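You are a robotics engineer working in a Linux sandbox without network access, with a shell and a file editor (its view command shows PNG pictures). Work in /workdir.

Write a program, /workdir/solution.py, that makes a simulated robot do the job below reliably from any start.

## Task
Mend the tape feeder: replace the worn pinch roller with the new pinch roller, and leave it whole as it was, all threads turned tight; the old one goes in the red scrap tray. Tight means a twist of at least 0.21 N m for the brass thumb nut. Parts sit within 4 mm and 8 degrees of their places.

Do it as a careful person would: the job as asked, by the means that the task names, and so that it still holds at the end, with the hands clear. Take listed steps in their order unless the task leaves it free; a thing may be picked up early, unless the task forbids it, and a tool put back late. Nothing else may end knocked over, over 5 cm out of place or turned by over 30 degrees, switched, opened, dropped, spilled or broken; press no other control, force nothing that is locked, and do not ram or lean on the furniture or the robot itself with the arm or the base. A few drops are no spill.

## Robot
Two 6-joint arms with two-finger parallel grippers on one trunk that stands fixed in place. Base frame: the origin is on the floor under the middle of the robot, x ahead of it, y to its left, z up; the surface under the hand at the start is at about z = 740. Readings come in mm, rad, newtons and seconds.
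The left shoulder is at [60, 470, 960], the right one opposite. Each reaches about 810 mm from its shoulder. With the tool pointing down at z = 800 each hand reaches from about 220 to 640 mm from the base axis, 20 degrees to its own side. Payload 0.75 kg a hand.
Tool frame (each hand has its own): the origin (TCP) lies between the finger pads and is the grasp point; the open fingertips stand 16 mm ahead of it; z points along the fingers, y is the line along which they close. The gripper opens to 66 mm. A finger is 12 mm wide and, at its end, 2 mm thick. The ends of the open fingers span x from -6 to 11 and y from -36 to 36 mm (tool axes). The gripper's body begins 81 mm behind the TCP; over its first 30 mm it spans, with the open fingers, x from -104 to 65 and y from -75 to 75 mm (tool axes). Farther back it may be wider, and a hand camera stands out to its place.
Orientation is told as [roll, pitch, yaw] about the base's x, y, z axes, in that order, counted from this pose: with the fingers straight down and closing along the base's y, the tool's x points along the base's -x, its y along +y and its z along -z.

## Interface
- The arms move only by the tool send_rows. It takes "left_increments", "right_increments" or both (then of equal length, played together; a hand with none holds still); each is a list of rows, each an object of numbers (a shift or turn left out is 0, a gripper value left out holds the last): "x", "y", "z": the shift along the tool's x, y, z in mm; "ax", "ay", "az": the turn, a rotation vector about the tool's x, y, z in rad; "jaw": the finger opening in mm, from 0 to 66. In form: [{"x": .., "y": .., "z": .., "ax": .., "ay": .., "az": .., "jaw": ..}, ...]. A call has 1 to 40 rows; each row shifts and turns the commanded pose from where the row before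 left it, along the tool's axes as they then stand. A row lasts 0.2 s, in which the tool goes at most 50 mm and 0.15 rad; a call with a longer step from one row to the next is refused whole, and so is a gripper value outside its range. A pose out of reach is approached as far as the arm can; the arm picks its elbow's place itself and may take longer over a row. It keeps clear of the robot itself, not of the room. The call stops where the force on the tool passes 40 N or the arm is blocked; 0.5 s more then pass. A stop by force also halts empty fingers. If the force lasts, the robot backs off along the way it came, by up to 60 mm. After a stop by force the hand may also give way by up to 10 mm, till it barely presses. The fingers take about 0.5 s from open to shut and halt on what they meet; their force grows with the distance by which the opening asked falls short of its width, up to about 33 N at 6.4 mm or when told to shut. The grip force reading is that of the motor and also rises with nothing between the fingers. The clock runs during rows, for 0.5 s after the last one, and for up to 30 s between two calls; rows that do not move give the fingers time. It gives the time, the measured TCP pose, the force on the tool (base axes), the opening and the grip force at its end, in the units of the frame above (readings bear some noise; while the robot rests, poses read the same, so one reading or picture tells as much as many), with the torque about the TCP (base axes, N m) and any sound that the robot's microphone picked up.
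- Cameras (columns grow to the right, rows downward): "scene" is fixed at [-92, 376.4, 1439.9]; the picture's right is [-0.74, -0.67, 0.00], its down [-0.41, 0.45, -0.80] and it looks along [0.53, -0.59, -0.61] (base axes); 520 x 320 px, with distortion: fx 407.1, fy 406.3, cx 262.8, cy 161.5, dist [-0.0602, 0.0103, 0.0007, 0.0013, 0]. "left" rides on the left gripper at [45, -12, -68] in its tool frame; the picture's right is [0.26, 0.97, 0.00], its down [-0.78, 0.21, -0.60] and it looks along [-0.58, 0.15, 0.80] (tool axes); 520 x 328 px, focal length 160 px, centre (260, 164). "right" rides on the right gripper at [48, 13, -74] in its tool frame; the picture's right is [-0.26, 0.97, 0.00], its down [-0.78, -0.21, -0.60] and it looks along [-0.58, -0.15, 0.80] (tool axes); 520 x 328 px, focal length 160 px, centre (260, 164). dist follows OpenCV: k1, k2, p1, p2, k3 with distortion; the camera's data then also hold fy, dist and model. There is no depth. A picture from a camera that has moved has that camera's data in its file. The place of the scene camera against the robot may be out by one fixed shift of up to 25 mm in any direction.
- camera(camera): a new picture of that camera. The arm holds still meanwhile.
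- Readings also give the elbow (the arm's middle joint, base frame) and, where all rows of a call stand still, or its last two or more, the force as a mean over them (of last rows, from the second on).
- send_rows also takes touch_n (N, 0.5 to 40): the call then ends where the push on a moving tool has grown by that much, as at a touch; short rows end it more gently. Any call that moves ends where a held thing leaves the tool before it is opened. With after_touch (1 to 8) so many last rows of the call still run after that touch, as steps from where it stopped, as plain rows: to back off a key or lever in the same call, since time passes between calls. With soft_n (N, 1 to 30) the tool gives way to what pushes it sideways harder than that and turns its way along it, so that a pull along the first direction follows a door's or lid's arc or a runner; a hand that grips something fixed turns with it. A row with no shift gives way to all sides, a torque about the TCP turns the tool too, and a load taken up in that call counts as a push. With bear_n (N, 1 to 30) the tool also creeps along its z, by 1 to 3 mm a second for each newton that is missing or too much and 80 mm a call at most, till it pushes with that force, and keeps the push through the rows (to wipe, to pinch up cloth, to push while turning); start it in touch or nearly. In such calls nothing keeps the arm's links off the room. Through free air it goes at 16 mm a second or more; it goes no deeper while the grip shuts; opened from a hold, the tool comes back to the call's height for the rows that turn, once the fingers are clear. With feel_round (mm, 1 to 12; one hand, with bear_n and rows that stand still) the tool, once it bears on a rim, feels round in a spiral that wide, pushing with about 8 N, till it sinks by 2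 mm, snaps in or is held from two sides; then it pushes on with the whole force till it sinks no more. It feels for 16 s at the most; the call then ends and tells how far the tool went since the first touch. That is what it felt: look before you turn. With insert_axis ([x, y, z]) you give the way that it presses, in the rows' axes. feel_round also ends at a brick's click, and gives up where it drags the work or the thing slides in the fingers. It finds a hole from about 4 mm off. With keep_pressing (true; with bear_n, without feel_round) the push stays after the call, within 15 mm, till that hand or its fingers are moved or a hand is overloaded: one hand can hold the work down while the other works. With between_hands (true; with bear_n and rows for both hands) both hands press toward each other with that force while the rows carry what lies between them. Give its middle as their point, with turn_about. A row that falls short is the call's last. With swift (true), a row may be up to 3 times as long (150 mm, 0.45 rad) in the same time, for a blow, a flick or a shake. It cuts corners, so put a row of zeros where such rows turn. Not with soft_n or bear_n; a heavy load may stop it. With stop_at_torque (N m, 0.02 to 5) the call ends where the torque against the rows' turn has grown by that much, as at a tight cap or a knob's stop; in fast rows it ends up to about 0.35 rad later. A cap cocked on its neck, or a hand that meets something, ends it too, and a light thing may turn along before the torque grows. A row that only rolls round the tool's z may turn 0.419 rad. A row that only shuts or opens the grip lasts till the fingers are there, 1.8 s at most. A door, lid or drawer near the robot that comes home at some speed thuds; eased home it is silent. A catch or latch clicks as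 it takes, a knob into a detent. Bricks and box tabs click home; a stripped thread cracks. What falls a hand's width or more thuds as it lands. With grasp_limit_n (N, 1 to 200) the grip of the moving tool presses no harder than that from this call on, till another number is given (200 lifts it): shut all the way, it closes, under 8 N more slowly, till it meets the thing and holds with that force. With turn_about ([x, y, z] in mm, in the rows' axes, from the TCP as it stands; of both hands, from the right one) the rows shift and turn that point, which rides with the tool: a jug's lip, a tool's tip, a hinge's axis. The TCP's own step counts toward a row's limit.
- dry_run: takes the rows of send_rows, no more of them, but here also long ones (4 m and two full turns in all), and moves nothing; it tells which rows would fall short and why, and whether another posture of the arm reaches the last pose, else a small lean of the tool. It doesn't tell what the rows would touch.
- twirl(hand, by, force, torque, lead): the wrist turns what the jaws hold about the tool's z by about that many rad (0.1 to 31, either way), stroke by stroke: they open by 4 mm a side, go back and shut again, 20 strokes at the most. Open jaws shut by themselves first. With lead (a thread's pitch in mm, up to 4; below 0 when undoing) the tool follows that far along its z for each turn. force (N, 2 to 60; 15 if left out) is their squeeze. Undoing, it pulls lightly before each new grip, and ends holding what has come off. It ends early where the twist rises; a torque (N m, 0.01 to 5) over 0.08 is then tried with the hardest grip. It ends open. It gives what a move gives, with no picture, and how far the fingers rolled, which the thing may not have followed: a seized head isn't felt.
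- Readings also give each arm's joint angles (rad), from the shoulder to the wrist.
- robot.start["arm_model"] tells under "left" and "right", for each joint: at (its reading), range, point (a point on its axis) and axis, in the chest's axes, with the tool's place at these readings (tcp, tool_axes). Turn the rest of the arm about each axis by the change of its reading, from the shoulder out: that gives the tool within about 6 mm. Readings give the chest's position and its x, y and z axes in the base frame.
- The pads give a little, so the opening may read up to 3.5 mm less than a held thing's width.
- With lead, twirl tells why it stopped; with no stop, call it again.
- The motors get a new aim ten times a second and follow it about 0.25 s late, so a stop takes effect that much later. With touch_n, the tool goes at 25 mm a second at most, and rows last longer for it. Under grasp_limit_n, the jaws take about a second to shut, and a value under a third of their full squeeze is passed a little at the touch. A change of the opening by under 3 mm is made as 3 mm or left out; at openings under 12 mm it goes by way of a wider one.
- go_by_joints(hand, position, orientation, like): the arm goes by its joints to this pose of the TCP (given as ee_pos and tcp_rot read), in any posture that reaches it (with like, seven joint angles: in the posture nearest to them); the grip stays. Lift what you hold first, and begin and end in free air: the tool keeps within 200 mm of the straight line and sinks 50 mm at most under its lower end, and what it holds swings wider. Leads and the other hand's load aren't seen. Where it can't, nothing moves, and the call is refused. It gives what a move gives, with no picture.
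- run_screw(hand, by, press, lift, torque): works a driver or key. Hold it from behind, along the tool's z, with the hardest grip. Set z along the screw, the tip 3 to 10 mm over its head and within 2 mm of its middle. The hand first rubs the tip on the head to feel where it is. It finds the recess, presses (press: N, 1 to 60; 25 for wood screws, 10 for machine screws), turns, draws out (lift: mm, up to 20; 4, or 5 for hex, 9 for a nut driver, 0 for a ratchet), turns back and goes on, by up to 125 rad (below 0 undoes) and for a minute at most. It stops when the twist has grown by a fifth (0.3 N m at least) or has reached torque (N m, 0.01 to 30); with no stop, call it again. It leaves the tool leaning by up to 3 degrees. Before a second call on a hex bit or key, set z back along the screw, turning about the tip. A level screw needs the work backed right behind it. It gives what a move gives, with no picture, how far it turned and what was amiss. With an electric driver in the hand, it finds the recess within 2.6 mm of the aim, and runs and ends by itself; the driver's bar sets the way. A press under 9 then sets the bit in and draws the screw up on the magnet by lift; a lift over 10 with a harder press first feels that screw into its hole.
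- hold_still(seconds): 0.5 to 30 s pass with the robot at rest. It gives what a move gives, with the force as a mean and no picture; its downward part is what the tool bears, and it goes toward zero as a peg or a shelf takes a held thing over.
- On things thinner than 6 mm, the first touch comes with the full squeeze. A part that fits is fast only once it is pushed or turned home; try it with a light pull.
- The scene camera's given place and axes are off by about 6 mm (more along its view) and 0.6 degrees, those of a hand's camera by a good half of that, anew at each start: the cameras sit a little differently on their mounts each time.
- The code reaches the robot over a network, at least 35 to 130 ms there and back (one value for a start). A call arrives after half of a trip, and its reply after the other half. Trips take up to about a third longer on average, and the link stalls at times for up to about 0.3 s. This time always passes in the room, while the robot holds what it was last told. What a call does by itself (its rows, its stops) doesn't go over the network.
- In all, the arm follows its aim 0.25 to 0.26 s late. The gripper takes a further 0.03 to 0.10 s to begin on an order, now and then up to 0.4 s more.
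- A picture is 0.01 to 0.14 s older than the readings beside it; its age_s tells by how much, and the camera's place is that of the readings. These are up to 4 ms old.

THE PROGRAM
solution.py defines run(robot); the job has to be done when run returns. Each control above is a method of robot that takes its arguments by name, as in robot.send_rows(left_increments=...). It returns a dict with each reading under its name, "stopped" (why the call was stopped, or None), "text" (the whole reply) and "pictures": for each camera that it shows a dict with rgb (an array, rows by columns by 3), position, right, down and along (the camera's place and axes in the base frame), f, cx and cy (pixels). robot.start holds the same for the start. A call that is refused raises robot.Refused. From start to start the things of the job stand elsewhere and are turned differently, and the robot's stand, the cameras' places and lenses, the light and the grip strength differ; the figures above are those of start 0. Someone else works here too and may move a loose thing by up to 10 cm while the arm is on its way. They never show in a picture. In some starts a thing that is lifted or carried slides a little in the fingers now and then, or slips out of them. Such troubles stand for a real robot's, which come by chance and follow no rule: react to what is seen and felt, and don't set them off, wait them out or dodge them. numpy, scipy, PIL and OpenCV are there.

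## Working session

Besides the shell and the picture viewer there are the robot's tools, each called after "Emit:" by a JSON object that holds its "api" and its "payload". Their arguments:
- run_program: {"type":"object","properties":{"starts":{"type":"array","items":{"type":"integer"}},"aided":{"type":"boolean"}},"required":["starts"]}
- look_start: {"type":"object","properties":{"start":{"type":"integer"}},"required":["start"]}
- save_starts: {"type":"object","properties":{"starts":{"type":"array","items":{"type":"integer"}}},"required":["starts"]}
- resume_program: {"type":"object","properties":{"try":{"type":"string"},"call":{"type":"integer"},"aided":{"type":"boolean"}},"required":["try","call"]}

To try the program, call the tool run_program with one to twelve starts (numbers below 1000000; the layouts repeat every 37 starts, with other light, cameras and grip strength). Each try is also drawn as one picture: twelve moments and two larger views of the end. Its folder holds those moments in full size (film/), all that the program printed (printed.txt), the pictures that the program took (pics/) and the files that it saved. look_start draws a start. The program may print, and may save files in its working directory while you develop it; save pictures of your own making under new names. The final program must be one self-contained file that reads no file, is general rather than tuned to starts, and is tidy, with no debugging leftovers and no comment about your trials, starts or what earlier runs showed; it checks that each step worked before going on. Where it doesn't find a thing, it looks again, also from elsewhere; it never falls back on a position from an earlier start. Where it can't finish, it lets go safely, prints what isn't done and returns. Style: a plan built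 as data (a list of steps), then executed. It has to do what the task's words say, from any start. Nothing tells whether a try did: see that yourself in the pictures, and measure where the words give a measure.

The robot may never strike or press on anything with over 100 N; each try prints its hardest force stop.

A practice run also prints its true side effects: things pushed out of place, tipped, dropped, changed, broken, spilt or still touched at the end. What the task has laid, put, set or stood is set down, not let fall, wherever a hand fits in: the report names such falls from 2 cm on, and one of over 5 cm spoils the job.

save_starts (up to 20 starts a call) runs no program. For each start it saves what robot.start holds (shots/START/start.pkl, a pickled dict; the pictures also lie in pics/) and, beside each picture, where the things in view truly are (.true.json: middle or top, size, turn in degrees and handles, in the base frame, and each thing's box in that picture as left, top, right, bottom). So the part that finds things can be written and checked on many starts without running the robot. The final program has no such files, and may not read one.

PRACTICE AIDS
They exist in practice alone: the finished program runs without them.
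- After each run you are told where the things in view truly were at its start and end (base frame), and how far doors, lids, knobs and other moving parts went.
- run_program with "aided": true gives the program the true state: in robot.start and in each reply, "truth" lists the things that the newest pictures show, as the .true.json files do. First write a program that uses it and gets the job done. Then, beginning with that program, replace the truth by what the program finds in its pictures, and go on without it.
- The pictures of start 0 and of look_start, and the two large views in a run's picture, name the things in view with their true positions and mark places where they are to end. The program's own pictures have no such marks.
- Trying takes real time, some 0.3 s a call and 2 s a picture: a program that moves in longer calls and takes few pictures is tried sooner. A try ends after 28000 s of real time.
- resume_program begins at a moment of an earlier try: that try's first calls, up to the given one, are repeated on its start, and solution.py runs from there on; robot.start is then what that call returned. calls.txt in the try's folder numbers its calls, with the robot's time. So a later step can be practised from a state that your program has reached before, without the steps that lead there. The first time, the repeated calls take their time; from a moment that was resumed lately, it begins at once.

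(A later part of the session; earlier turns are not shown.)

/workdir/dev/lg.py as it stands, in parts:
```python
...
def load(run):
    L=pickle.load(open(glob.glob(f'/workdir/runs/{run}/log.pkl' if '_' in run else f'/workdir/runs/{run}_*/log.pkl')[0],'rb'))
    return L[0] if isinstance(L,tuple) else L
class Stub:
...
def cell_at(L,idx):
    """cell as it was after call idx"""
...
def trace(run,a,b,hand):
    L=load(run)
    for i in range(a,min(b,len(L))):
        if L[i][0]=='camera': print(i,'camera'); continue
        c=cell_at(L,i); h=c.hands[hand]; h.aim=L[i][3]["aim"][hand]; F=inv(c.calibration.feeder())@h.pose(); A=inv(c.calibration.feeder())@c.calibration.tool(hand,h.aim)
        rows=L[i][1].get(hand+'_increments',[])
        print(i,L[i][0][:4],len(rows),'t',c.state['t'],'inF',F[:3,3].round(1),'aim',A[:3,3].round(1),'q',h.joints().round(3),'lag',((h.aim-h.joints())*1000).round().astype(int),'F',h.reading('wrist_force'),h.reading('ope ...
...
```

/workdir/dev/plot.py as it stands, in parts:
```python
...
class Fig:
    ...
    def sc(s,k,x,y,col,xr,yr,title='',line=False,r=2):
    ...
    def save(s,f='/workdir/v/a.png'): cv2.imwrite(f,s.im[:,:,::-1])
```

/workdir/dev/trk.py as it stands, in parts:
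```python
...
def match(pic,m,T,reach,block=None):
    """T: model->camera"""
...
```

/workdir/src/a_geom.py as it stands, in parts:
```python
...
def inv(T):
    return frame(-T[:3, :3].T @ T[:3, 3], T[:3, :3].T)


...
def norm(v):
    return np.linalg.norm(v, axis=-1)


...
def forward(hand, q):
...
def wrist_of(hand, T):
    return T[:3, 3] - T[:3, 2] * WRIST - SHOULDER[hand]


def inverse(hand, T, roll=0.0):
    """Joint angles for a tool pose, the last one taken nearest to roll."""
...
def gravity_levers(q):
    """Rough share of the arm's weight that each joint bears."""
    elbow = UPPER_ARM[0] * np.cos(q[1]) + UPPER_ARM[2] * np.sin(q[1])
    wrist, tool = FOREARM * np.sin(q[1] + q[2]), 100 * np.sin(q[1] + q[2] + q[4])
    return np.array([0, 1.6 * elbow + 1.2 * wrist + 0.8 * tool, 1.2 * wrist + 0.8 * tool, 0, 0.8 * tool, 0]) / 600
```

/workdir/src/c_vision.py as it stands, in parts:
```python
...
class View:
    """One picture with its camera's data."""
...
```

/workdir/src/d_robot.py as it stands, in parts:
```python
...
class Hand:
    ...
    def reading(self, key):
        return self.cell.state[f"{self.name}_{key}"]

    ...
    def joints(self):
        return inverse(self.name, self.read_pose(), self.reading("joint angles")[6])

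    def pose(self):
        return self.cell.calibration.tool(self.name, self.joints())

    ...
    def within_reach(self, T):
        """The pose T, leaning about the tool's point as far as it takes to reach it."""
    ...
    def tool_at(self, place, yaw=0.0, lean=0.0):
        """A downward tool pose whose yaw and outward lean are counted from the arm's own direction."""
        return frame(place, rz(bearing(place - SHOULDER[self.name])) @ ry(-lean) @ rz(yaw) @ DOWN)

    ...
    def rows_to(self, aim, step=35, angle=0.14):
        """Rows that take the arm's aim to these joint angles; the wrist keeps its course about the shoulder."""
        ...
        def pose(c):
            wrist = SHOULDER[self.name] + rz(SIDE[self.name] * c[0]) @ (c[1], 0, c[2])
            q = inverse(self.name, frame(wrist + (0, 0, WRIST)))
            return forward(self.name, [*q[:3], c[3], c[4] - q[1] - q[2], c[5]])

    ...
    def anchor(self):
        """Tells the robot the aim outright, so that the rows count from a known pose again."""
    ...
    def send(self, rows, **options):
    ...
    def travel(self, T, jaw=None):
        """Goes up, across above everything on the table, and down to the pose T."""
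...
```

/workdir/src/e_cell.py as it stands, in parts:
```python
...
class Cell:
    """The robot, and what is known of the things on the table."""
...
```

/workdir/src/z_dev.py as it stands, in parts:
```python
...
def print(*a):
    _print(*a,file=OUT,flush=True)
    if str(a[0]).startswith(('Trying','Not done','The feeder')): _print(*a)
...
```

```bash
cd /workdir/dev; cat > t3.py <<'E'
from lg import *
import re
rows=[]
for run in sorted(glob.glob('/workdir/runs/016_*')):
    L=load(run.split('/')[-1]); ts={round(e[2].get('t',-1),1):i for i,e in enumerate(L) if 'left_ee_pos' in e[2]}
    for l in open(run+'/out.txt'):
        m=re.match(r'\s+lift (\w+) (.) t (\S+)',l)
        if m:
            hand={'l':'left','r':'right'}[m.group(2)]; i=ts[round(float(m.group(3)),1)]; F=[]
            while L[i][0]=='send_rows' and not any('jaw' in r for r in L[i][1].get(hand+'_increments',[])) and len(F)<12:
                F.append(L[i][2][hand+'_wrist_force'][2]); i-=1
            rows.append((min(F),run[-7:],m.group(3),m.group(1),F[::-1]))
for r in sorted(rows)[:14]: print(r)
print(len(rows))
trace('016_start8',274,284,'right')
E
python3 t3.py
```

```text
(-22.3, '_start8', '471.2', 'False', [0.7, -0.3, -2.0, -11.8, -18.9, -22.3])
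(-21.3, '_start8', '572.3', 'True', [0.0, -8.7, -13.4, -16.2, -17.7, -21.3])
(-19.3, '_start8', '643.7', 'True', [-8.4, -3.4, -17.8, -17.8, -14.3, -14.0, -15.9, -19.3])
(-11.4, '_start7', '419.5', 'True', [-4.4, -5.9, -11.1, -11.4, -6.3, -5.4, -6.8, -6.8])
(-10.9, '_start9', '894.8', 'True', [-5.9, -4.0, -10.9, -3.9, -4.6, -5.0, -4.4, -6.1])
(-10.6, '_start7', '490.3', 'True', [-4.4, -5.4, -10.6, -9.0, -6.7, -7.0, -5.2, -6.9])
(-9.6, '_start9', '370.8', 'True', [-7.3, -9.5, -9.6, -8.2, -5.8, -6.3, -7.4, -7.8])
(-8.7, '_start5', '349.4', 'True', [-6.4, -7.1, -8.7, -8.5, -6.9, -7.9, -7.1, -7.2])
(-8.6, '_start4', '588.3', 'True', [-8.6, -4.0, -7.9, -4.0, -7.8, -4.0, -6.9, -4.1])
(-8.5, '_start6', '391.4', 'True', [-5.5, -7.4, -8.2, -6.3, -8.5, -7.2, -6.6, -6.8])
(-8.4, '_start0', '323.8', 'True', [-4.4, -6.2, -5.0, -7.7, -8.3, -8.4, -6.6, -6.5])
(-8.3, '_start0', '478.9', 'True', [-6.6, -6.5, -6.3, -7.8, -8.3, -6.8, -4.5, -7.4])
(-8.3, '_start7', '383.3', 'True', [-5.5, -5.2, -5.7, -7.9, -8.0, -8.3, -7.0, -4.8])
(-8.2, 'start11', '353.5', 'True', [-4.9, -6.1, -8.2, -7.2, -8.2, -7.1, -7.3, -5.4])
118
274 send 1 t 461.2 inF [ 67.8  -1.6 124. ] aim [ 64.1   2.5 158.9] q [ 0.96  1.03  0.59 -0.38  1.3   1.12] lag [  5 -50 -11  -3   7   6] F [11.5, 15.3, -0.3] 40.3 
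275 send 2 t 462.4 inF [ 68.4  -1.9 123.9] aim [ 65.8   2.  145.7] q [ 0.96  1.03  0.59 -0.38  1.3   1.12] lag [  4 -28 -11  -5   2   3] F [-6.6, -9.0, 0.6] 26.8 
276 send 16 t 466.2 inF [ 71.6  -1.5 123.9] aim [ 72.7   1.3 132.7] q [ 0.77  1.02  0.61  0.24  1.28 -0.96] lag [ -3  10 -46   2  30  -7] F [-12.3, -9.4, 0.7] 26.8 
277 send 3 t 467.3 inF [ 71.9  -2.2 124.3] aim [ 72.7   4.8 165.7] q [ 0.77  1.03  0.59  0.24  1.31 -0.96] lag [ -3 -64  -2   5  -8  10] F [12.7, 12.4, -0.3] 26.8 
278 send 1 t 468.1 inF [ 71.8  -2.4 124.2] aim [ 72.7   3.1 165.7] q [ 0.77  1.02  0.61  0.24  1.29 -0.96] lag [ -3 -55 -23   3  16   9] F [14.3, 15.3, -2.0] 26.8 
279 send 3 t 469.3 inF [ 71.8  -2.8 124.3] aim [ 74.1   4.4 172.5] q [ 0.77  1.02  0.61  0.23  1.3  -0.95] lag [ -6 -56 -40   3  24   8] F [5.3, 7.3, -11.8] 26.8 
280 send 2 t 470.2 inF [ 72.5  -6.2 124.9] aim [ 71.4   3.8 176.5] q [ 0.77  1.02  0.6   0.23  1.32 -0.95] lag [ -4 -56 -48  15  15   7] F [-14.7, -11.0, -18.9] 27.0 
281 send 1 t 471.2 inF [ 71.8  -7.2 126.4] aim [ 71.4   3.6 180.1] q [ 0.77  1.02  0.6   0.23  1.33 -0.95] lag [ -5 -57 -52  14  15   7] F [-16.3, -12.0, -22.3] 27.0 
282 send 4 t 472.6 inF [ 73.5  -7.5 124.6] aim [ 71.5   3.2 159.8] q [ 0.76  1.01  0.62  0.24  1.31 -0.96] lag [  0 -43 -20   9 -18  -8] F [5.9, 4.4, 4.4] 27.0 
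283 send 3 t 473.8 inF [ 74.   -5.1 124.3] aim [ 67.3   1.2 133.1] q [ 0.76  1.02  0.62  0.24  1.3  -0.96] lag [  8  -1 -20   8 -15  -1] F [-19.4, -22.6, 5.9] 27.0 
```

```bash
cd /workdir; grep -n -B12 "second thumb nut tight: the right hand is held up" runs/016_start10/out.txt | grep -E "settle|turn|Trying|seen|pic" | cut -c1-210 | head -24; grep -n -B32 -m1 "roller does not go into" runs/016_start10/out.txt | cut -c1-200
```

```text
1345-  [pic 185 call 1121 right]
1349-     seen thumb nut [-0.  -0.4  6.6] True
1350-  settle r t 1513.8 inF [ 68.   -2.2 123.6] miss [-0.1  0.2  0.9] [ 0.  -0.1  0.3] lag [ -2 -65  14  -1 -18   9] q6 -0.99 F [5.1, 5.3, -2.3] [-0.07, -0.01, -0.01] jaw 40.3 0.1
1351-  turn -0.80>0.80 h 5.45 twist 0.05 r t 1519.2 inF [ 67.5   0.8 123.5] miss [0. 0. 0.] [0. 0. 0.] lag [  6 -10 -16  -3   4  16] q6 0.88 F [-11.6, -15.7, -0.1] [0.16, -0.05, 0.11] jaw 26.4 32.8
1352-  [pic 186 call 1134 right]
1356-     seen thumb nut [ 0.  -0.2  6.3] True
1357:Trying to screw the second thumb nut tight: the right hand is held up.
1405-     seen thumb nut [-0.1 -0.1  6.5] True
1407-  settle r t 1582.0 inF [ 68.7  -3.3 121.2] miss [ 1.1 -0.2 -1.3] [-0.4 -0.2  0.2] lag [ -2 -26  29   2 -24   0] q6 -0.99 F [-7.0, -5.0, 1.2] [0.02, 0.06, -0.01] jaw 44.9 0.1
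1408-  turn -0.80>0.80 h 5.19 twist 0.04 r t 1587.4 inF [ 68.4   0.2 124.6] miss [0. 0. 0.] [0. 0. 0.] lag [  8 -12 -10  -6   3  22] q6 0.87 F [-12.2, -16.7, -0.1] [0.04, -0.02, 0.06] jaw 26.4 33.0
1409-  [pic 199 call 1181 right]
1413-     seen thumb nut [-0.1 -0.3  6.2] True
1414:Trying to screw the second thumb nut tight: the right hand is held up.
1464-     seen thumb nut [-0.1 -0.2  6.4] True
1466-  settle r t 1644.7 inF [ 70.4  -2.2 126.7] miss [2.  1.7 3.7] [ 0.4 -0.4  0. ] lag [  4 -68  28  -4 -18  11] q6 -0.89 F [15.9, 12.2, -0.8] [-0.07, 0.15, 0.09] jaw 44.9 0.0
1467-  turn -0.70>0.70 h 5.78 twist 0.02 r t 1650.0 inF [ 68.7   0.1 127.8] miss [0. 0. 0.] [0. 0. 0.] lag [  7 -10  -5  -3  -1  22] q6 0.77 F [-12.3, -15.4, 0.0] [0.14, -0.17, 0.07] jaw 26.4 32.9
1468-  [pic 212 call 1228 right]
1472-     seen thumb nut [-0.1 -0.3  5.8] True
1473:Trying to screw the second thumb nut tight: the right hand is held up.
1521-     seen thumb nut [0.1 0.  5.6] True
1523-  settle r t 1707.1 inF [ 69.   -2.5 124.6] miss [0.8 0.6 1.7] [ 0.1 -0.1  0.1] lag [ -3 -68  25  -1 -21  11] q6 -0.99 F [8.6, 5.8, -1.9] [-0.08, 0.14, 0.08] jaw 44.9 0.1
1524-  turn -0.80>0.80 h 5.52 twist 0.04 r t 1712.8 inF [ 69.1  -0.1 126.6] miss [0. 0. 0.] [0. 0. 0.] lag [  7 -21  14  -2 -16  16] q6 0.88 F [-12.7, -17.4, -0.1] [0.23, -0.11, 0.13] jaw 26.4 33.5
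1525-  [pic 225 call 1275 right]
1529-     seen thumb nut [-0.  -0.2  5.5] True
669-     truth [460.0, -77.0, 794.0] -141.0 [('new pinch', [0.0, -0.0, 100.0], -141.0, 35), ('pressure ', [278.2, 241.8, 11.0], -90.0, 0), ('brass thu', [33.9, 130.8, 6.0], -63.0, 0), ('brass thu', [1
670-     fit 2 share 0.45 [-1.8 -0.1  4.9] [  0.2 -10.9  -0.2]
671-     grip False [ 3.6 -0.1  7.3] z axis [ 0.02 -0.01 -1.  ]
672-     fit 12 share 0.56 [0.3 0.3 0.2] [-0.1 -0.2 -0. ]
673-  settle r t 850.7 inF [  3.1   0.7 100.2] miss [-0.1 -0.7  1.5] [-0.2  0.2  0.1] lag [  0 -56   0   7 -12   7] q6 0.04 F [13.4, 11.1, -1.7] [-0.23, 0.15, 0.12] jaw 35.4 32.7
674-      step r t 851.8 inF [ 2.   0.3 93.1] miss [-0.8 -1.7 -5.3] [-0.4  0.4 -0.1] lag [  0 -10  -7   6  -4   4] q6 0.04 F [0.5, -0.6, 4.0] [-0.37, 0.19, 0.17] jaw 35.4 32.5
675-      step r t 853.0 inF [ 4.8  0.7 95.9] miss [ 1.2  0.4 -0.5] [-0.  -0.2 -0.1] lag [ -1 -61 -13   9  -7   3] q6 0.04 F [3.5, 0.5, -6.1] [-0.04, -0.03, 0.07] jaw 35.4 33.0
676-      step r t 854.3 inF [ 3.8  0.4 95.4] miss [ 0.5 -0.5  0.8] [ 0.1 -0.3 -0.1] lag [  0 -50 -12   9   2   3] q6 0.04 F [14.3, 11.6, -2.1] [-0.17, 0.14, 0.05] jaw 35.4 32.8
677-      step r t 855.5 inF [ 2.3  0.2 92.7] miss [-0.5 -1.6 -0. ] [-0.3  0.3 -0.1] lag [  0  -3 -21   7   3   4] q6 0.04 F [-7.0, -8.3, -0.4] [-0.02, -0.05, 0.07] jaw 35.4 32.6
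678-      step r t 856.5 inF [ 3.7  0.3 88.5] miss [ 0.5 -0.7 -2.3] [-0.  -0.2 -0.1] lag [  0  -4 -10   9   4   3] q6 0.04 F [6.3, 5.5, 3.5] [-0.23, 0.2, 0.04] jaw 35.4 32.7
679-      step r t 857.5 inF [ 3.8  0.3 88. ] miss [ 0.6 -0.6 -1. ] [-0.1 -0.  -0.1] lag [  0  -6 -19   9   9   3] q6 0.04 F [-4.8, -6.4, -1.4] [0.1, -0.19, 0.04] jaw 35.4 33.0
680-      step r t 858.5 inF [ 3.7  0.3 88. ] miss [ 0.5 -0.6  0.9] [ 0.1 -0.1 -0.1] lag [  0 -53  -6   7  -4   3] q6 0.04 F [14.4, 12.7, -2.7] [-0.27, 0.12, 0.06] jaw 35.4 33.2
681-      step r t 859.7 inF [ 4.3  0.2 85.9] miss [ 1.  -0.3  0.7] [ 0.1 -0.1 -0. ] lag [  1  -4 -18   7  -7   6] q6 0.04 F [-11.3, -13.9, 1.9] [0.2, -0.2, 0.03] jaw 35.4 32.9
682-      step r t 860.9 inF [ 4.2  0.1 85.1] miss [ 1.  -0.5  1.8] [ 0.1 -0.2 -0.1] lag [ 1  0 -4  7 -4  4] q6 0.04 F [2.2, 0.4, 9.0] [-0.15, 0.13, 0.02] jaw 35.4 32.4
683-  lower r t 860.9 inF [ 4.2  0.1 85.1] miss [ 1.  -0.5 14.9] [ 0.1 -0.2 -0.1] lag [ 1  0 -4  7 -4  4] q6 0.04 F [2.2, 0.4, 9.0] [-0.15, 0.13, 0.02] jaw 35.4 32.4
684-  settle r t 868.2 inF [  3.6   0.9 105.1] miss [-0.6  0.5  2. ] [0.  0.4 0.4] lag [ -6 -57 -10   2  -7   2] q6 0.03 F [-2.6, -1.8, -6.3] [0.15, -0.11, 0.0] jaw 35.4 33.0
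685-  [pic 102 call 586 right]
686-     truth [460.0, -77.0, 794.0] -141.0 [('new pinch', [-0.6, -0.8, 100.0], -140.0, 35), ('pressure ', [278.2, 241.8, 11.0], -90.0, 0), ('brass thu', [33.9, 130.8, 6.0], -63.0, 0), ('brass thu', [
687-     fit 2 share 0.34 [-2.7 -0.2  0.4] [-0.  -6.3  0.7]
688-     grip False [ 3.6 -0.1  7.3] z axis [ 0.02 -0.01 -1.  ]
689-     fit 12 share 0.67 [-0.2 -0.2  0.4] [ 0.2 -0.  -0.1]
690-  settle r t 876.9 inF [ 3.9 -0.5 99.3] miss [-0.1  0.4  0.6] [ 0.1  0.1 -0.1] lag [ -6 -53 -17  -4  -7   2] q6 0.04 F [-1.4, -0.3, -5.9] [-0.06, 0.05, -0.02] jaw 35.4 33.1
691-      step r t 878.1 inF [ 4.5 -0.9 98.4] miss [0.6 0.5 1.1] [ 0.2 -0.2 -0.2] lag [-6 -6 -9 -3 -3 -1] q6 0.04 F [1.1, 3.1, 2.0] [-0.11, 0.19, -0.03] jaw 35.4 33.1
692-      step r t 878.9 inF [ 4.5 -0.9 97.4] miss [0.6 0.5 2. ] [ 0.3 -0.3 -0.2] lag [ -6  -2 -12  -3  -1 -10] q6 0.04 F [2.0, 3.1, 0.5] [-0.16, 0.13, -0.07] jaw 35.4 33.1
693-      step r t 879.8 inF [ 3.7 -0.6 94.6] miss [-0.2  0.2  1.1] [ 0.2 -0.1  0.1] lag [ -6  -2 -18  -5   4  -3] q6 0.03 F [-0.8, 1.4, 0.3] [-0.12, 0.09, -0.07] jaw 35.4 33.0
694-      step r t 880.6 inF [ 3.3 -0.8 92.3] miss [-0.3 -0.2  0.7] [ 0.1 -0.1 -0.3] lag [ -6  -3 -25  -3   7  -2] q6 0.04 F [-10.2, -6.9, 0.6] [0.01, 0.1, -0.04] jaw 35.4 32.6
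695-      step r t 881.5 inF [ 3.2 -0.5 91.5] miss [-0.7 -0.1  1.9] [-0.  0. -0.] lag [ -7  -4 -19  -3   4  -7] q6 0.04 F [-11.1, -9.9, -0.7] [0.04, -0.08, -0.07] jaw 35.4 32.9
696-      step r t 882.5 inF [ 4.2 -0.6 88.8] miss [0.2 0.5 1.1] [-0. -0. -0.] lag [ -7  -9  -1  -3 -12  -7] q6 0.04 F [-5.0, -1.9, 1.9] [-0.14, 0.21, -0.09] jaw 35.4 32.7
697-      step r t 883.3 inF [ 4.3 -0.6 87.8] miss [0.2 0.6 2.1] [-0.1 -0.1 -0. ] lag [ -7 -11   1  -1 -14  -8] q6 0.04 F [-5.5, -3.6, 2.1] [-0.18, 0.2, -0.01] jaw 35.4 32.8
698-      step r t 884.3 inF [ 4.9  0.2 85.3] miss [0.3 1.6 1.5] [ 0.2 -0.1 -0. ] lag [-7 -9 -1  2 -8 -7] q6 0.04 F [-0.1, 0.5, 2.3] [-0.19, 0.09, -0.01] jaw 35.4 32.6
699-      step r t 885.1 inF [ 5.   0.1 85.1] miss [0.4 1.6 3.3] [ 0.4 -0.3  0.1] lag [-7 -2 -9 -5 -3 -6] q6 0.04 F [5.6, 9.2, 12.5] [-0.34, 0.53, 0.02] jaw 35.4 32.9
700-  lower r t 885.1 inF [ 5.   0.1 85.1] miss [ 0.4  1.6 15. ] [ 0.4 -0.3  0.1] lag [-7 -2 -9 -5 -3 -6] q6 0.04 F [5.6, 9.2, 12.5] [-0.34, 0.53, 0.02] jaw 35.4 32.9
701:Trying to lay the new roller in the feeder: the new pinch roller does not go into its place.
```

```bash
cd /workdir/dev; cat > t4.py <<'E'
from lg import *
R=[]
for run in sorted(glob.glob('/workdir/runs/016_*')):
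    L=load(run.split('/')[-1]); c=Cell(Stub(L)); prev=L[0][2]
    for i in range(1,len(L)-1):
        e=L[i]
        if e[0]=='send_rows' and not e[2]['stopped']:
            n='left' if 'left_increments' in e[1] else 'right'; h=c.hands[n]; rows=e[1][n+'_increments']
            c.state=prev; q0=h.joints(); c.state=e[2]; q1=h.joints(); a1=e[3]['aim'][n]; a0=L[i-1][3]['aim'][n] if L[i-1][3] else q0
            R.append(dict(run=run[-7:],i=i,n=n,q0=q0,q1=q1,a0=a0,a1=a1,rows=len(rows),jaw=h.reading('opening'),grip=h.reading('grasp_force'),held=bool(e[3]['held'][n]),F=h.reading('wrist_force'),last=norm([rows[-1].get(k,0) for k in 'xyz']),z=h.pose()[2,3]))
        if 'left_ee_pos' in e[2]: prev=e[2]
pickle.dump(R,open('/tmp/R.pkl','wb')); print(len(R))
E
python3 t4.py; cat plot.py | head -30
```

```text
7318
import cv2,numpy as np
class Fig:
    def __init__(s,rows,cols,w=380,h=200): s.w,s.h=w,h; s.cols=cols; s.im=np.full((rows*h,cols*w,3),255,np.uint8)
    def sc(s,k,x,y,col,xr,yr,title='',line=False,r=2):
        x0,y0=k%s.cols*s.w,k//s.cols*s.h; im=s.im[y0:y0+s.h,x0:x0+s.w]
        X=lambda x:(np.asarray(x,float)-xr[0])/(xr[1]-xr[0])*(s.w-1); Y=lambda y:(yr[1]-np.asarray(y,float))/(yr[1]-yr[0])*(s.h-1)
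        cv2.rectangle(im,(0,0),(s.w-1,s.h-1),(0,0,0),1)
        if yr[0]<0<yr[1]: cv2.line(im,(0,int(Y(0))),(s.w,int(Y(0))),(170,170,170),1)
        if xr[0]<0<xr[1]: cv2.line(im,(int(X(0)),0),(int(X(0)),s.h),(170,170,170),1)
        P=np.c_[X(x),Y(y)].clip(-1000,3000).astype(np.int32)
        if line: cv2.polylines(im,[P],False,col,1,cv2.LINE_AA)
        for p in P: cv2.circle(im,tuple(map(int,p)),r,col,-1)
        if title: cv2.putText(im,title+' y%s x%s'%(yr,xr),(3,12),0,.38,(0,0,0),1)
    def save(s,f='/workdir/v/a.png'): cv2.imwrite(f,s.im[:,:,::-1])
```

```bash
cd /workdir/dev; cat > t5.py <<'E'
from lg import *
from plot import Fig
R=pickle.load(open('/tmp/R.pkl','rb'))
R=[r for r in R if (r['grip']<5 or (r['held'] and abs(r['F'][2])<8)) and r['rows']<6]
f=Fig(4,3,480,280)
for col,j in enumerate((1,2,4)):
  lev=np.array([gravity_levers(r['q1'])[j] for r in R]); dq=np.array([r['q1'][j]-r['q0'][j] for r in R])*1000; lag=np.array([r['a1'][j]-r['q1'][j] for r in R])*1000; da=np.array([r['a1'][j]-r['a0'][j] for r in R])*1000
  yr=(-80,30) if j==1 else (-50,40); xr=(0,1.6) if j==1 else (0,.9) if j==2 else (-.1,.1)
  for row,(m,t) in enumerate((((abs(dq)>1)&(abs(dq)<15)&(abs(da)<16),'small, same way'),((abs(dq)>1)&(abs(dq)<15)&(abs(da)>=16),'small, reversed'),((abs(dq)>=15),'big'),((abs(dq)<.4)&(abs(da)>1),'stuck'))):
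    s=np.where(abs(dq)>.4,dq,da)
    f.sc(row*3+col,lev[m&(s>0)],lag[m&(s>0)],(255,0,0),xr,yr,'j%d '%(j+1)+t,r=1); f.sc(row*3+col,lev[m&(s<0)],lag[m&(s<0)],(0,0,255),xr,yr,r=1)
f.save()
E
python3 t5.py
```

```text
(no output)
```

View /workdir/v/a.png

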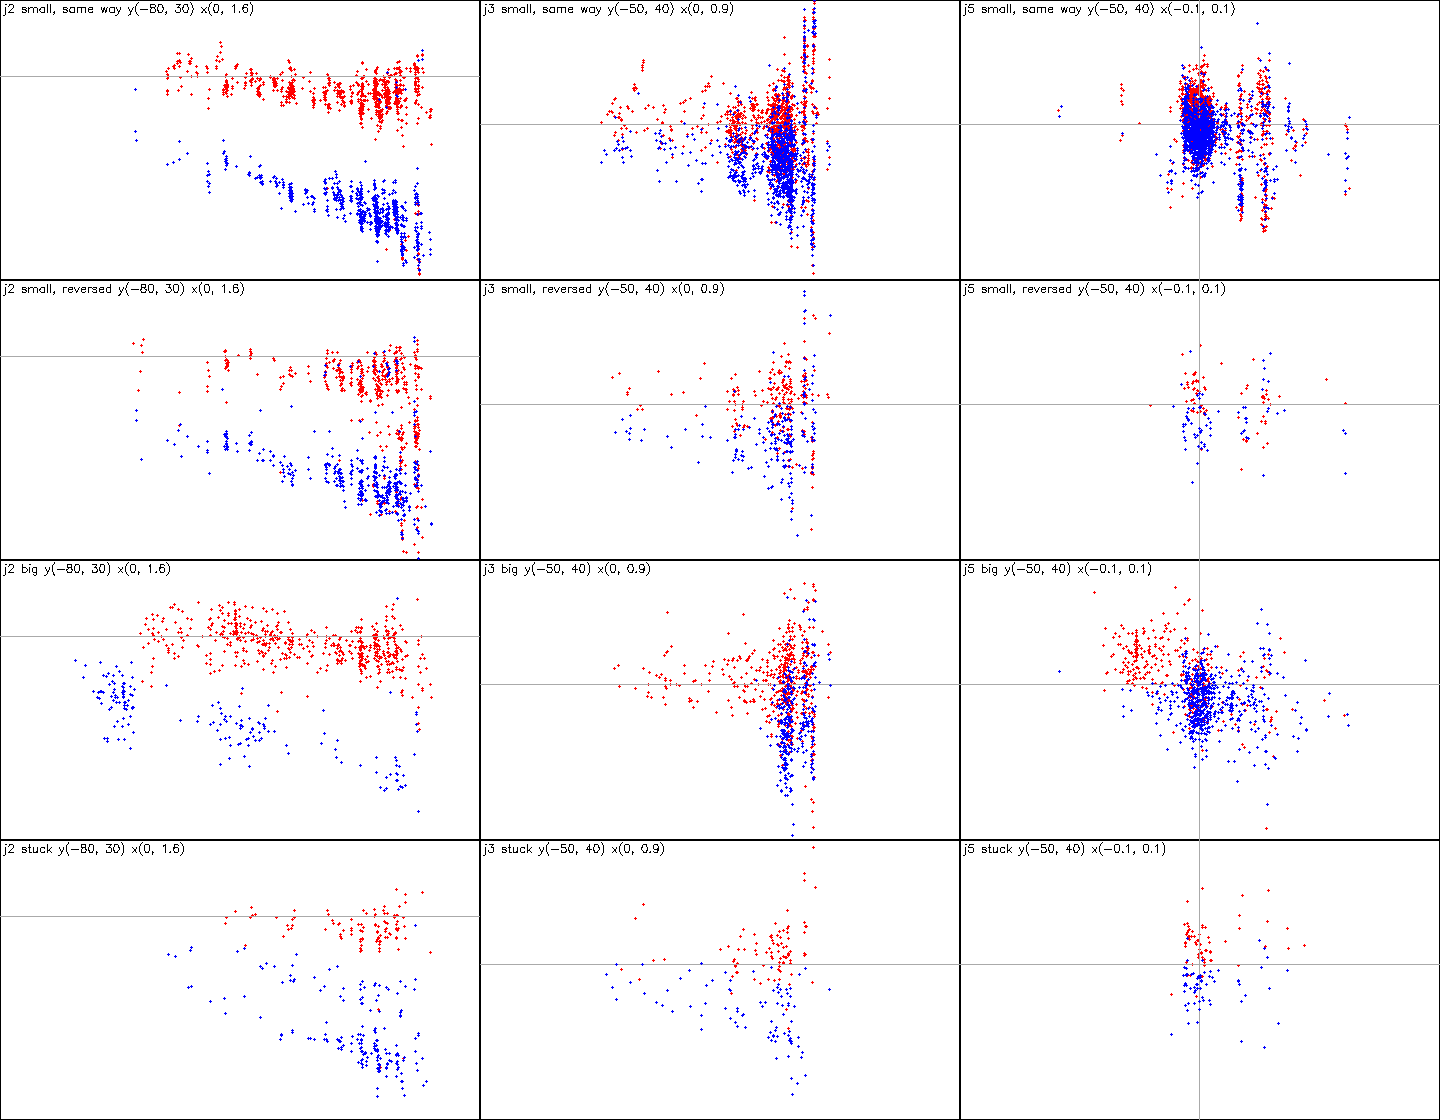

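```bash
cd /workdir/dev; cat > t6.py <<'E'
from lg import *
np.set_printoptions(precision=4)
L=load('016_start8')
for i in range(262,284):
    if 'left_ee_pos' not in L[i][2]:
        p=L[i][2]['pictures']['right']; c=cell_at(L,i); print(i,'cam',inverse('right',View(p).given@inv(c.calibration.mounts['right']))); continue
    c=cell_at(L,i); h=c.hands['right']; q=np.delete(h.reading('joint angles'),2)
    print(i,q,((h.joints()-q)*1000).round(),'lag',((L[i][3]['aim']['right']-q)*1000).round(),h.reading('ee_pos'),h.reading('tcp_rot'),(forward('right',q)[:3,3]-h.reading('ee_pos')).round(1), c.state['left_ee_pos'],c.state['left_tcp_rot'],c.state['left_joint angles'])
E
python3 t6.py
```

```text
262 [ 0.766  1.021  0.607  0.239  1.288 -0.967] [-1. -5.  9.  2. -5. -1.] lag [ -5.   3. -32.   3.  18.  -2.] [483.8, 0.2, 859.8] [-0.046, -0.325, 1.698] [-0.1  0.4 -0.6] [302.6, 424.5, 1060.7] [0.009, -0.009, -0.173] [0.192, -0.375, 0.0, 1.948, -0.009, 1.562, 0.019]
263 [ 0.764  1.025  0.602  0.236  1.288 -0.972] [ 0. -6.  9. -0. -4.  0.] lag [  3. -37.   1.   2.  -2.   5.] [485.1, -0.4, 858.9] [-0.051, -0.321, 1.703] [ 0.4  0.2 -0.7] [302.6, 424.5, 1060.7] [0.009, -0.009, -0.173] [0.192, -0.375, 0.0, 1.948, -0.009, 1.562, 0.019]
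264 [ 0.96   1.019  0.623 -0.384  1.278  1.131] [-0. -4.  5. -2. -2.  1.] lag [  5.   5. -48.  -1.  29.  -3.] [480.9, 5.3, 864.5] [0.023, -0.438, -0.106] [-0.3  0.6 -0.7] [302.6, 424.5, 1060.7] [0.009, -0.009, -0.173] [0.192, -0.375, 0.0, 1.948, -0.009, 1.562, 0.019]
265 cam [ 0.9594  1.0163  0.6256 -0.3864  1.2773  1.1333]
266 [ 0.96   1.028  0.604 -0.382  1.292  1.122] [-0. -7. 10. -2. -5.  2.] lag [  5.  -3. -30.   4.  15.  -3.] [480.8, 5.7, 865.3] [0.019, -0.436, -0.101] [-0.1  0.4 -1.3] [302.6, 424.5, 1060.7] [0.009, -0.009, -0.173] [0.192, -0.375, 0.0, 1.948, -0.009, 1.562, 0.019]
267 [ 0.96   1.028  0.604 -0.384  1.29   1.122] [ 0. -4.  6.  0. -2.  2.] lag [  2. -33.  -4.  -1.   2.   3.] [480.7, 6.1, 864.9] [0.019, -0.436, -0.101] [ 0.5  0.1 -0.7] [302.6, 424.5, 1060.7] [0.009, -0.009, -0.173] [0.192, -0.375, 0.0, 1.948, -0.009, 1.562, 0.019]
268 [ 0.766  1.023  0.614  0.237  1.283 -0.963] [-0. -2.  0.  1. -1.  1.] lag [ -5.   5. -43.   7.  27.  -6.] [483.8, 0.1, 856.9] [-0.044, -0.321, 1.693] [-0.3 -0.3 -1.3] [302.6, 424.5, 1060.7] [0.009, -0.009, -0.173] [0.192, -0.375, 0.0, 1.948, -0.009, 1.562, 0.019]
269 [ 0.766  1.019  0.627  0.234  1.272 -0.967] [-0. -3.  4.  1. -2.  1.] lag [  2. -25. -27.   2.  15.   5.] [483.8, -0.9, 854.6] [-0.047, -0.318, 1.695] [ 0.1  0.1 -0.6] [302.6, 424.5, 1060.7] [0.009, -0.009, -0.173] [0.192, -0.375, 0.0, 1.948, -0.009, 1.562, 0.019]
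270 [ 0.96   1.035  0.593 -0.384  1.3    1.129] [ 0. -2.  3. -1. -1.  2.] lag [  5.  -8. -23.  -1.  11.  -1.] [481.1, 5.6, 863.6] [0.016, -0.435, -0.11] [ 0.   0.2 -0.4] [302.6, 424.5, 1060.7] [0.009, -0.009, -0.173] [0.192, -0.375, 0.0, 1.948, -0.009, 1.562, 0.019]
271 cam [ 0.9598  1.0335  0.5951 -0.3855  1.2992  1.1313]
272 [ 0.958  1.038  0.585 -0.377  1.304  1.126] [ 1. -4.  8. -1. -5.  3.] lag [ -0. -11. -17.   2.   8.  -9.] [480.9, 6.2, 863.6] [0.021, -0.43, -0.112] [ 0.5 -0.2 -0.3] [302.6, 424.5, 1060.7] [0.009, -0.009, -0.173] [0.192, -0.375, 0.0, 1.948, -0.009, 1.562, 0.019]
273 [ 0.958  1.038  0.569 -0.372  1.312  1.112] [ 1. -2.  5. -1.  0.  1.] lag [  7. -54.  -4.  -3.   3.   2.] [481.1, 7.2, 867.9] [0.021, -0.428, -0.103] [0.6 0.5 0.3] [302.6, 424.5, 1060.7] [0.009, -0.009, -0.173] [0.192, -0.375, 0.0, 1.948, -0.009, 1.562, 0.019]
274 [ 0.96   1.033  0.586 -0.382  1.3    1.121] [ 0. -1.  3. -1.  1.  0.] lag [  5. -51.  -7.  -3.   8.   7.] [481.3, 6.8, 866.4] [0.019, -0.436, -0.103] [0.4 0.4 0.3] [302.6, 424.5, 1060.7] [0.009, -0.009, -0.173] [0.192, -0.375, 0.0, 1.948, -0.009, 1.562, 0.019]
275 [ 0.958  1.037  0.581 -0.377  1.307  1.117] [ 0. -4.  6. -1. -3.  2.] lag [  4. -33.  -6.  -6.  -0.   5.] [481.5, 6.1, 866.2] [0.019, -0.431, -0.105] [ 0.1  0.1 -1. ] [302.6, 424.5, 1060.7] [0.009, -0.009, -0.173] [0.192, -0.375, 0.0, 1.948, -0.009, 1.562, 0.019]
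276 [ 0.764  1.023  0.607  0.241  1.286 -0.963] [ 1. -4.  8.  1. -3.  1.] lag [ -3.   6. -39.   3.  26.  -6.] [483.7, 0.3, 858.2] [-0.042, -0.325, 1.691] [ 0.9 -0.1 -0.1] [302.6, 424.5, 1060.7] [0.009, -0.009, -0.173] [0.192, -0.375, 0.0, 1.948, -0.009, 1.562, 0.019]
277 [ 0.764  1.033  0.586  0.237  1.307 -0.962] [ 1. -2.  2.  2.  1. -0.] lag [ -3. -66.   0.   7.  -7.   9.] [483.4, -0.4, 858.5] [-0.035, -0.317, 1.695] [ 0.9 -0.3 -0.6] [302.6, 424.5, 1060.7] [0.009, -0.009, -0.173] [0.192, -0.375, 0.0, 1.948, -0.009, 1.562, 0.019]
278 [ 0.764  1.025  0.602  0.239  1.295 -0.958] [ 1. -5.  8.  2. -4. -0.] lag [ -3. -59. -14.   5.  13.   9.] [483.2, -0.5, 858.5] [-0.037, -0.321, 1.688] [ 0.9 -0.2 -0.5] [302.6, 424.5, 1060.7] [0.009, -0.009, -0.173] [0.192, -0.375, 0.0, 1.948, -0.009, 1.562, 0.019]
279 [ 0.768  1.023  0.604  0.232  1.297 -0.953] [-1. -2.  2.  1. -1. -1.] lag [ -7. -58. -37.   3.  23.   7.] [482.9, -0.7, 858.7] [-0.039, -0.314, 1.688] [-0.2  0.4 -0.5] [302.6, 424.5, 1060.7] [0.009, -0.009, -0.173] [0.192, -0.375, 0.0, 1.948, -0.009, 1.562, 0.019]
280 [ 0.768  1.023  0.6    0.227  1.318 -0.949] [-0. -3.  4. -0. -2. -0.] lag [ -5. -59. -44.  15.  13.   7.] [480.9, -3.4, 859.2] [-0.028, -0.3, 1.686] [-0.1  0.3 -0.7] [302.6, 424.5, 1060.7] [0.009, -0.009, -0.173] [0.192, -0.375, 0.0, 1.948, -0.009, 1.562, 0.019]
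281 [ 0.768  1.023  0.595  0.227  1.328 -0.948] [ 0. -2.  2.  1. -0.  2.] lag [ -5. -59. -50.  15.  14.   9.] [479.7, -3.5, 860.7] [-0.022, -0.298, 1.684] [ 0.3 -0.2 -0.9] [302.6, 424.5, 1060.7] [0.009, -0.009, -0.173] [0.192, -0.375, 0.0, 1.948, -0.009, 1.562, 0.019]
282 [ 0.764  1.012  0.623  0.236  1.307 -0.958] [-1. -1. -0.  0.  2.  0.] lag [ -1. -44. -20.   9. -16.  -7.] [480.5, -5.1, 858.8] [-0.022, -0.305, 1.686] [-0.   0.4 -0.4] [302.6, 424.5, 1060.7] [0.009, -0.009, -0.173] [0.192, -0.375, 0.0, 1.948, -0.009, 1.562, 0.019]
283 [ 0.763  1.018  0.614  0.237  1.302 -0.965] [-1. -2.  2.  0.  0. -0.] lag [  7.  -3. -19.   9. -14.  -2.] [482.6, -3.9, 858.6] [-0.031, -0.311, 1.693] [-0.1  0.4 -0.6] [302.6, 424.5, 1060.7] [0.009, -0.009, -0.173] [0.192, -0.375, 0.0, 1.948, -0.009, 1.562, 0.019]
```

```bash
cd /workdir/dev; cat > t7.py <<'E'
from lg import *
from plot import Fig
R=pickle.load(open('/tmp/R.pkl','rb'))
f=Fig(6,2,720,190); k=0
for run,n in (('_start8','right'),('start10','right'),('_start4','right'),('_start4','left'),('_start1','right'),('start11','right')):
    S=[r for r in R if r['run']==run and r['n']==n and (r['grip']<5 or r['held'])]
    x=np.arange(len(S)); rad=lambda q: norm(wrist_of(n,forward(n,q)))
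    dr=np.array([rad(r['a1'])-rad(r['q1']) for r in S]); mv=np.array([rad(r['q1'])-rad(r['q0']) for r in S]); r1=np.array([rad(r['q1']) for r in S])
    f.sc(k,x[mv>0],dr[mv>0],(255,0,0),(0,len(S)),(-6,6),run+n+' radial lag',r=1); f.sc(k,x[mv<0],dr[mv<0],(0,0,255),(0,len(S)),(-6,6),r=1); f.sc(k,x,(r1-600)/30,(0,160,0),(0,len(S)),(-6,6),r=0)
    l5=np.array([r['a1'][4]-r['q1'][4] for r in S])*1000; m5=np.array([r['q1'][4]-r['q0'][4] for r in S])
    f.sc(k+1,x[m5>0],l5[m5>0],(255,0,0),(0,len(S)),(-40,40),'lag5',r=1); f.sc(k+1,x[m5<0],l5[m5<0],(0,0,255),(0,len(S)),(-40,40),r=1); k+=2
f.save()
E
python3 t7.py
```

```text
(no output)
```

View /workdir/v/a.png

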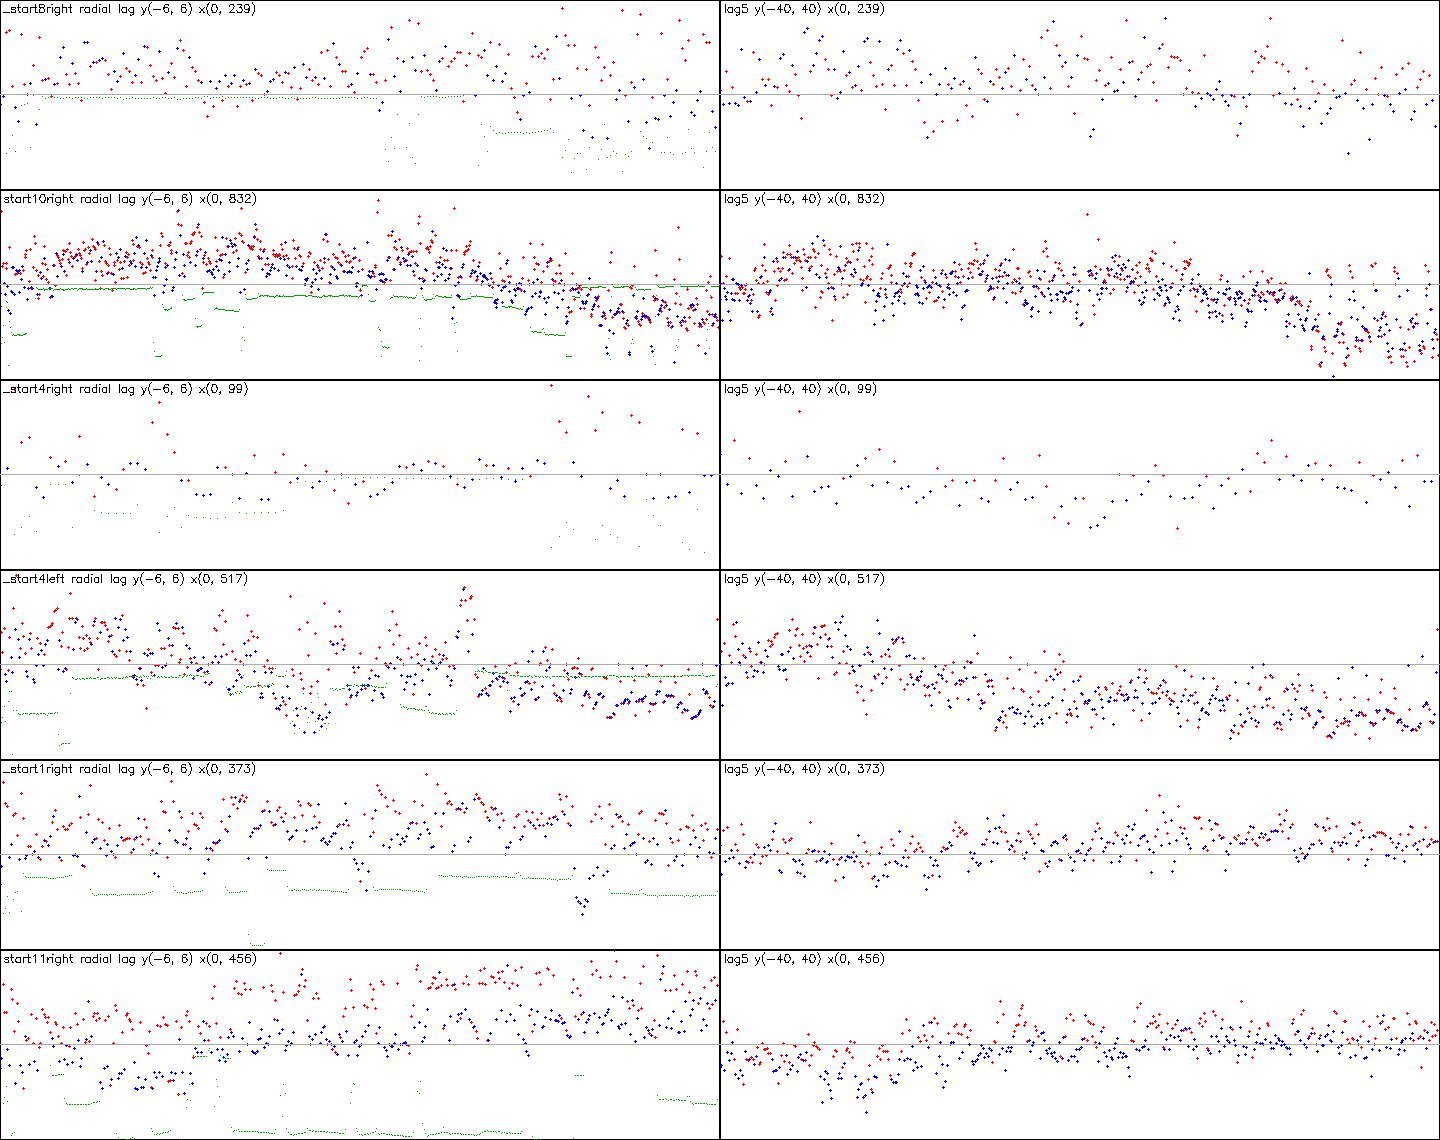

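```bash
cd /workdir; sed -n 262,266p runs/016_start8/calls.txt | cut -c1-400; cat > src/x1.py <<'E'

def experiment(cell):
    h=cell.hands['right']; np.set_printoptions(precision=1)
    def rep(tag):
        q=np.delete(h.reading('joint angles'),2); print(tag,'lag',((h.aim-q)*1000),'q',((q-Q[0])*1000),'aim',((h.aim-Q[0])*1000),'t',cell.state['t'])
    Q=[None]
    for place in ((430,-120,900),(560,-190,900)):
        T=h.tool_at(np.array(place,float)); h.travel(h.within_reach(T)); h.anchor(); Q[0]=h.aim.copy(); print('at',h.aim,norm(wrist_of('right',forward('right',h.aim)))); rep('anchored')
        for k in range(12): h.send([{'x':0.0}]); rep('zero')
        for j in (4,2):
            for k in range(16): h.send(h.rows_to(h.aim+np.eye(6)[j]*0.003)); rep('j%d+'%(j+1))
            for k in range(16): h.send(h.rows_to(h.aim-np.eye(6)[j]*0.003)); rep('j%d-'%(j+1))
        d=np.array([1,1,1,1,1,1])*0.08
        for k in range(14):
            h.send(h.rows_to(Q[0]+d)); h.send(h.rows_to(Q[0])); rep('there and back')
        for k in range(5):
            h.anchor(); h.send(h.rows_to(Q[0]+d)); h.send(h.rows_to(Q[0])); rep('anchored there and back')
        for k in range(5):
            h.send(h.rows_to(Q[0]+d)); h.aim=Q[0].copy(); h.anchor(); rep('there and anchor')
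E
cd src && ./mk x1.py
```

```text
262 442.3 s send_rows
263 443.5 s send_rows
264 447.3 s send_rows
265 447.3 s camera
266 448.2 s send_rows
```

Emit:
{"api": "run_program", "payload": {"starts": [8], "aided": true}}

```text
start 8: the program ran to its end; ended at 242 s after 263 calls; force stops 0; side effects: none; picture: runs/017_start8/film.png
truly, at the start (base frame, mm): tape feeder frame middle [441.0, 50.0, 794.0], turned -49.0 degrees; drive roller middle [441.0, 50.0, 772.0], turned -49.0 degrees; new pinch roller middle [327.0, 341.0, 758.0], turned -128.0 degrees; pressure bridge middle [441.0, 50.0, 826.0], turned -49.0 degrees; brass thumb nut middle [395.0, 102.0, 843.0], turned -49.0 degrees; brass thumb nut middle [487.0, -3.0, 843.0], turned -49.0 degrees; worn pinch roller middle [441.0, 50.0, 806.0], turned -49.0 degrees; red scrap tray top [465.0, -170.0, 744.0], turned -90.0 degrees; red scrap tray middle [465.0, -170.0, 760.0], turned -90.0 degrees; roller rest middle [475.0, 350.0, 755.0], turned -90.0 degrees; leaflet middle [687.0, -4.0, 873.0], turned -92.0 degrees; square sign block middle [305.0, -420.0, 755.0], turned -104.0 degrees; aluminium spacer middle [380.0, -420.0, 751.0], turned -85.0 degrees; cotton word block middle [460.0, -415.0, 755.0], turned -84.0 degrees
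truly, at the end (base frame, mm): tape feeder frame middle [441.0, 50.0, 794.0], turned -49.0 degrees; drive roller middle [441.0, 50.0, 772.0], turned -49.0 degrees; new pinch roller middle [327.0, 341.0, 758.0], turned -128.0 degrees; pressure bridge middle [441.0, 50.0, 826.0], turned -49.0 degrees; brass thumb nut middle [395.0, 102.0, 843.0], turned -49.0 degrees; brass thumb nut middle [487.0, -3.0, 843.0], turned -49.0 degrees; worn pinch roller middle [441.0, 50.0, 806.0], turned -49.0 degrees; red scrap tray top [465.0, -170.0, 744.0], turned -90.0 degrees; red scrap tray middle [465.0, -170.0, 760.0], turned -90.0 degrees; leaflet middle [687.0, -4.0, 873.0], turned -92.0 degrees; cotton word block middle [460.0, -415.0, 755.0], turned -84.0 degrees; aluminium spacer middle [380.0, -420.0, 751.0], turned -85.0 degrees; roller rest middle [475.0, 350.0, 755.0], turned -90.0 degrees; square sign block middle [305.0, -420.0, 755.0], turned -104.0 degrees; size letter block middle [305.0, -500.0, 755.0], turned -10.0 degrees
```

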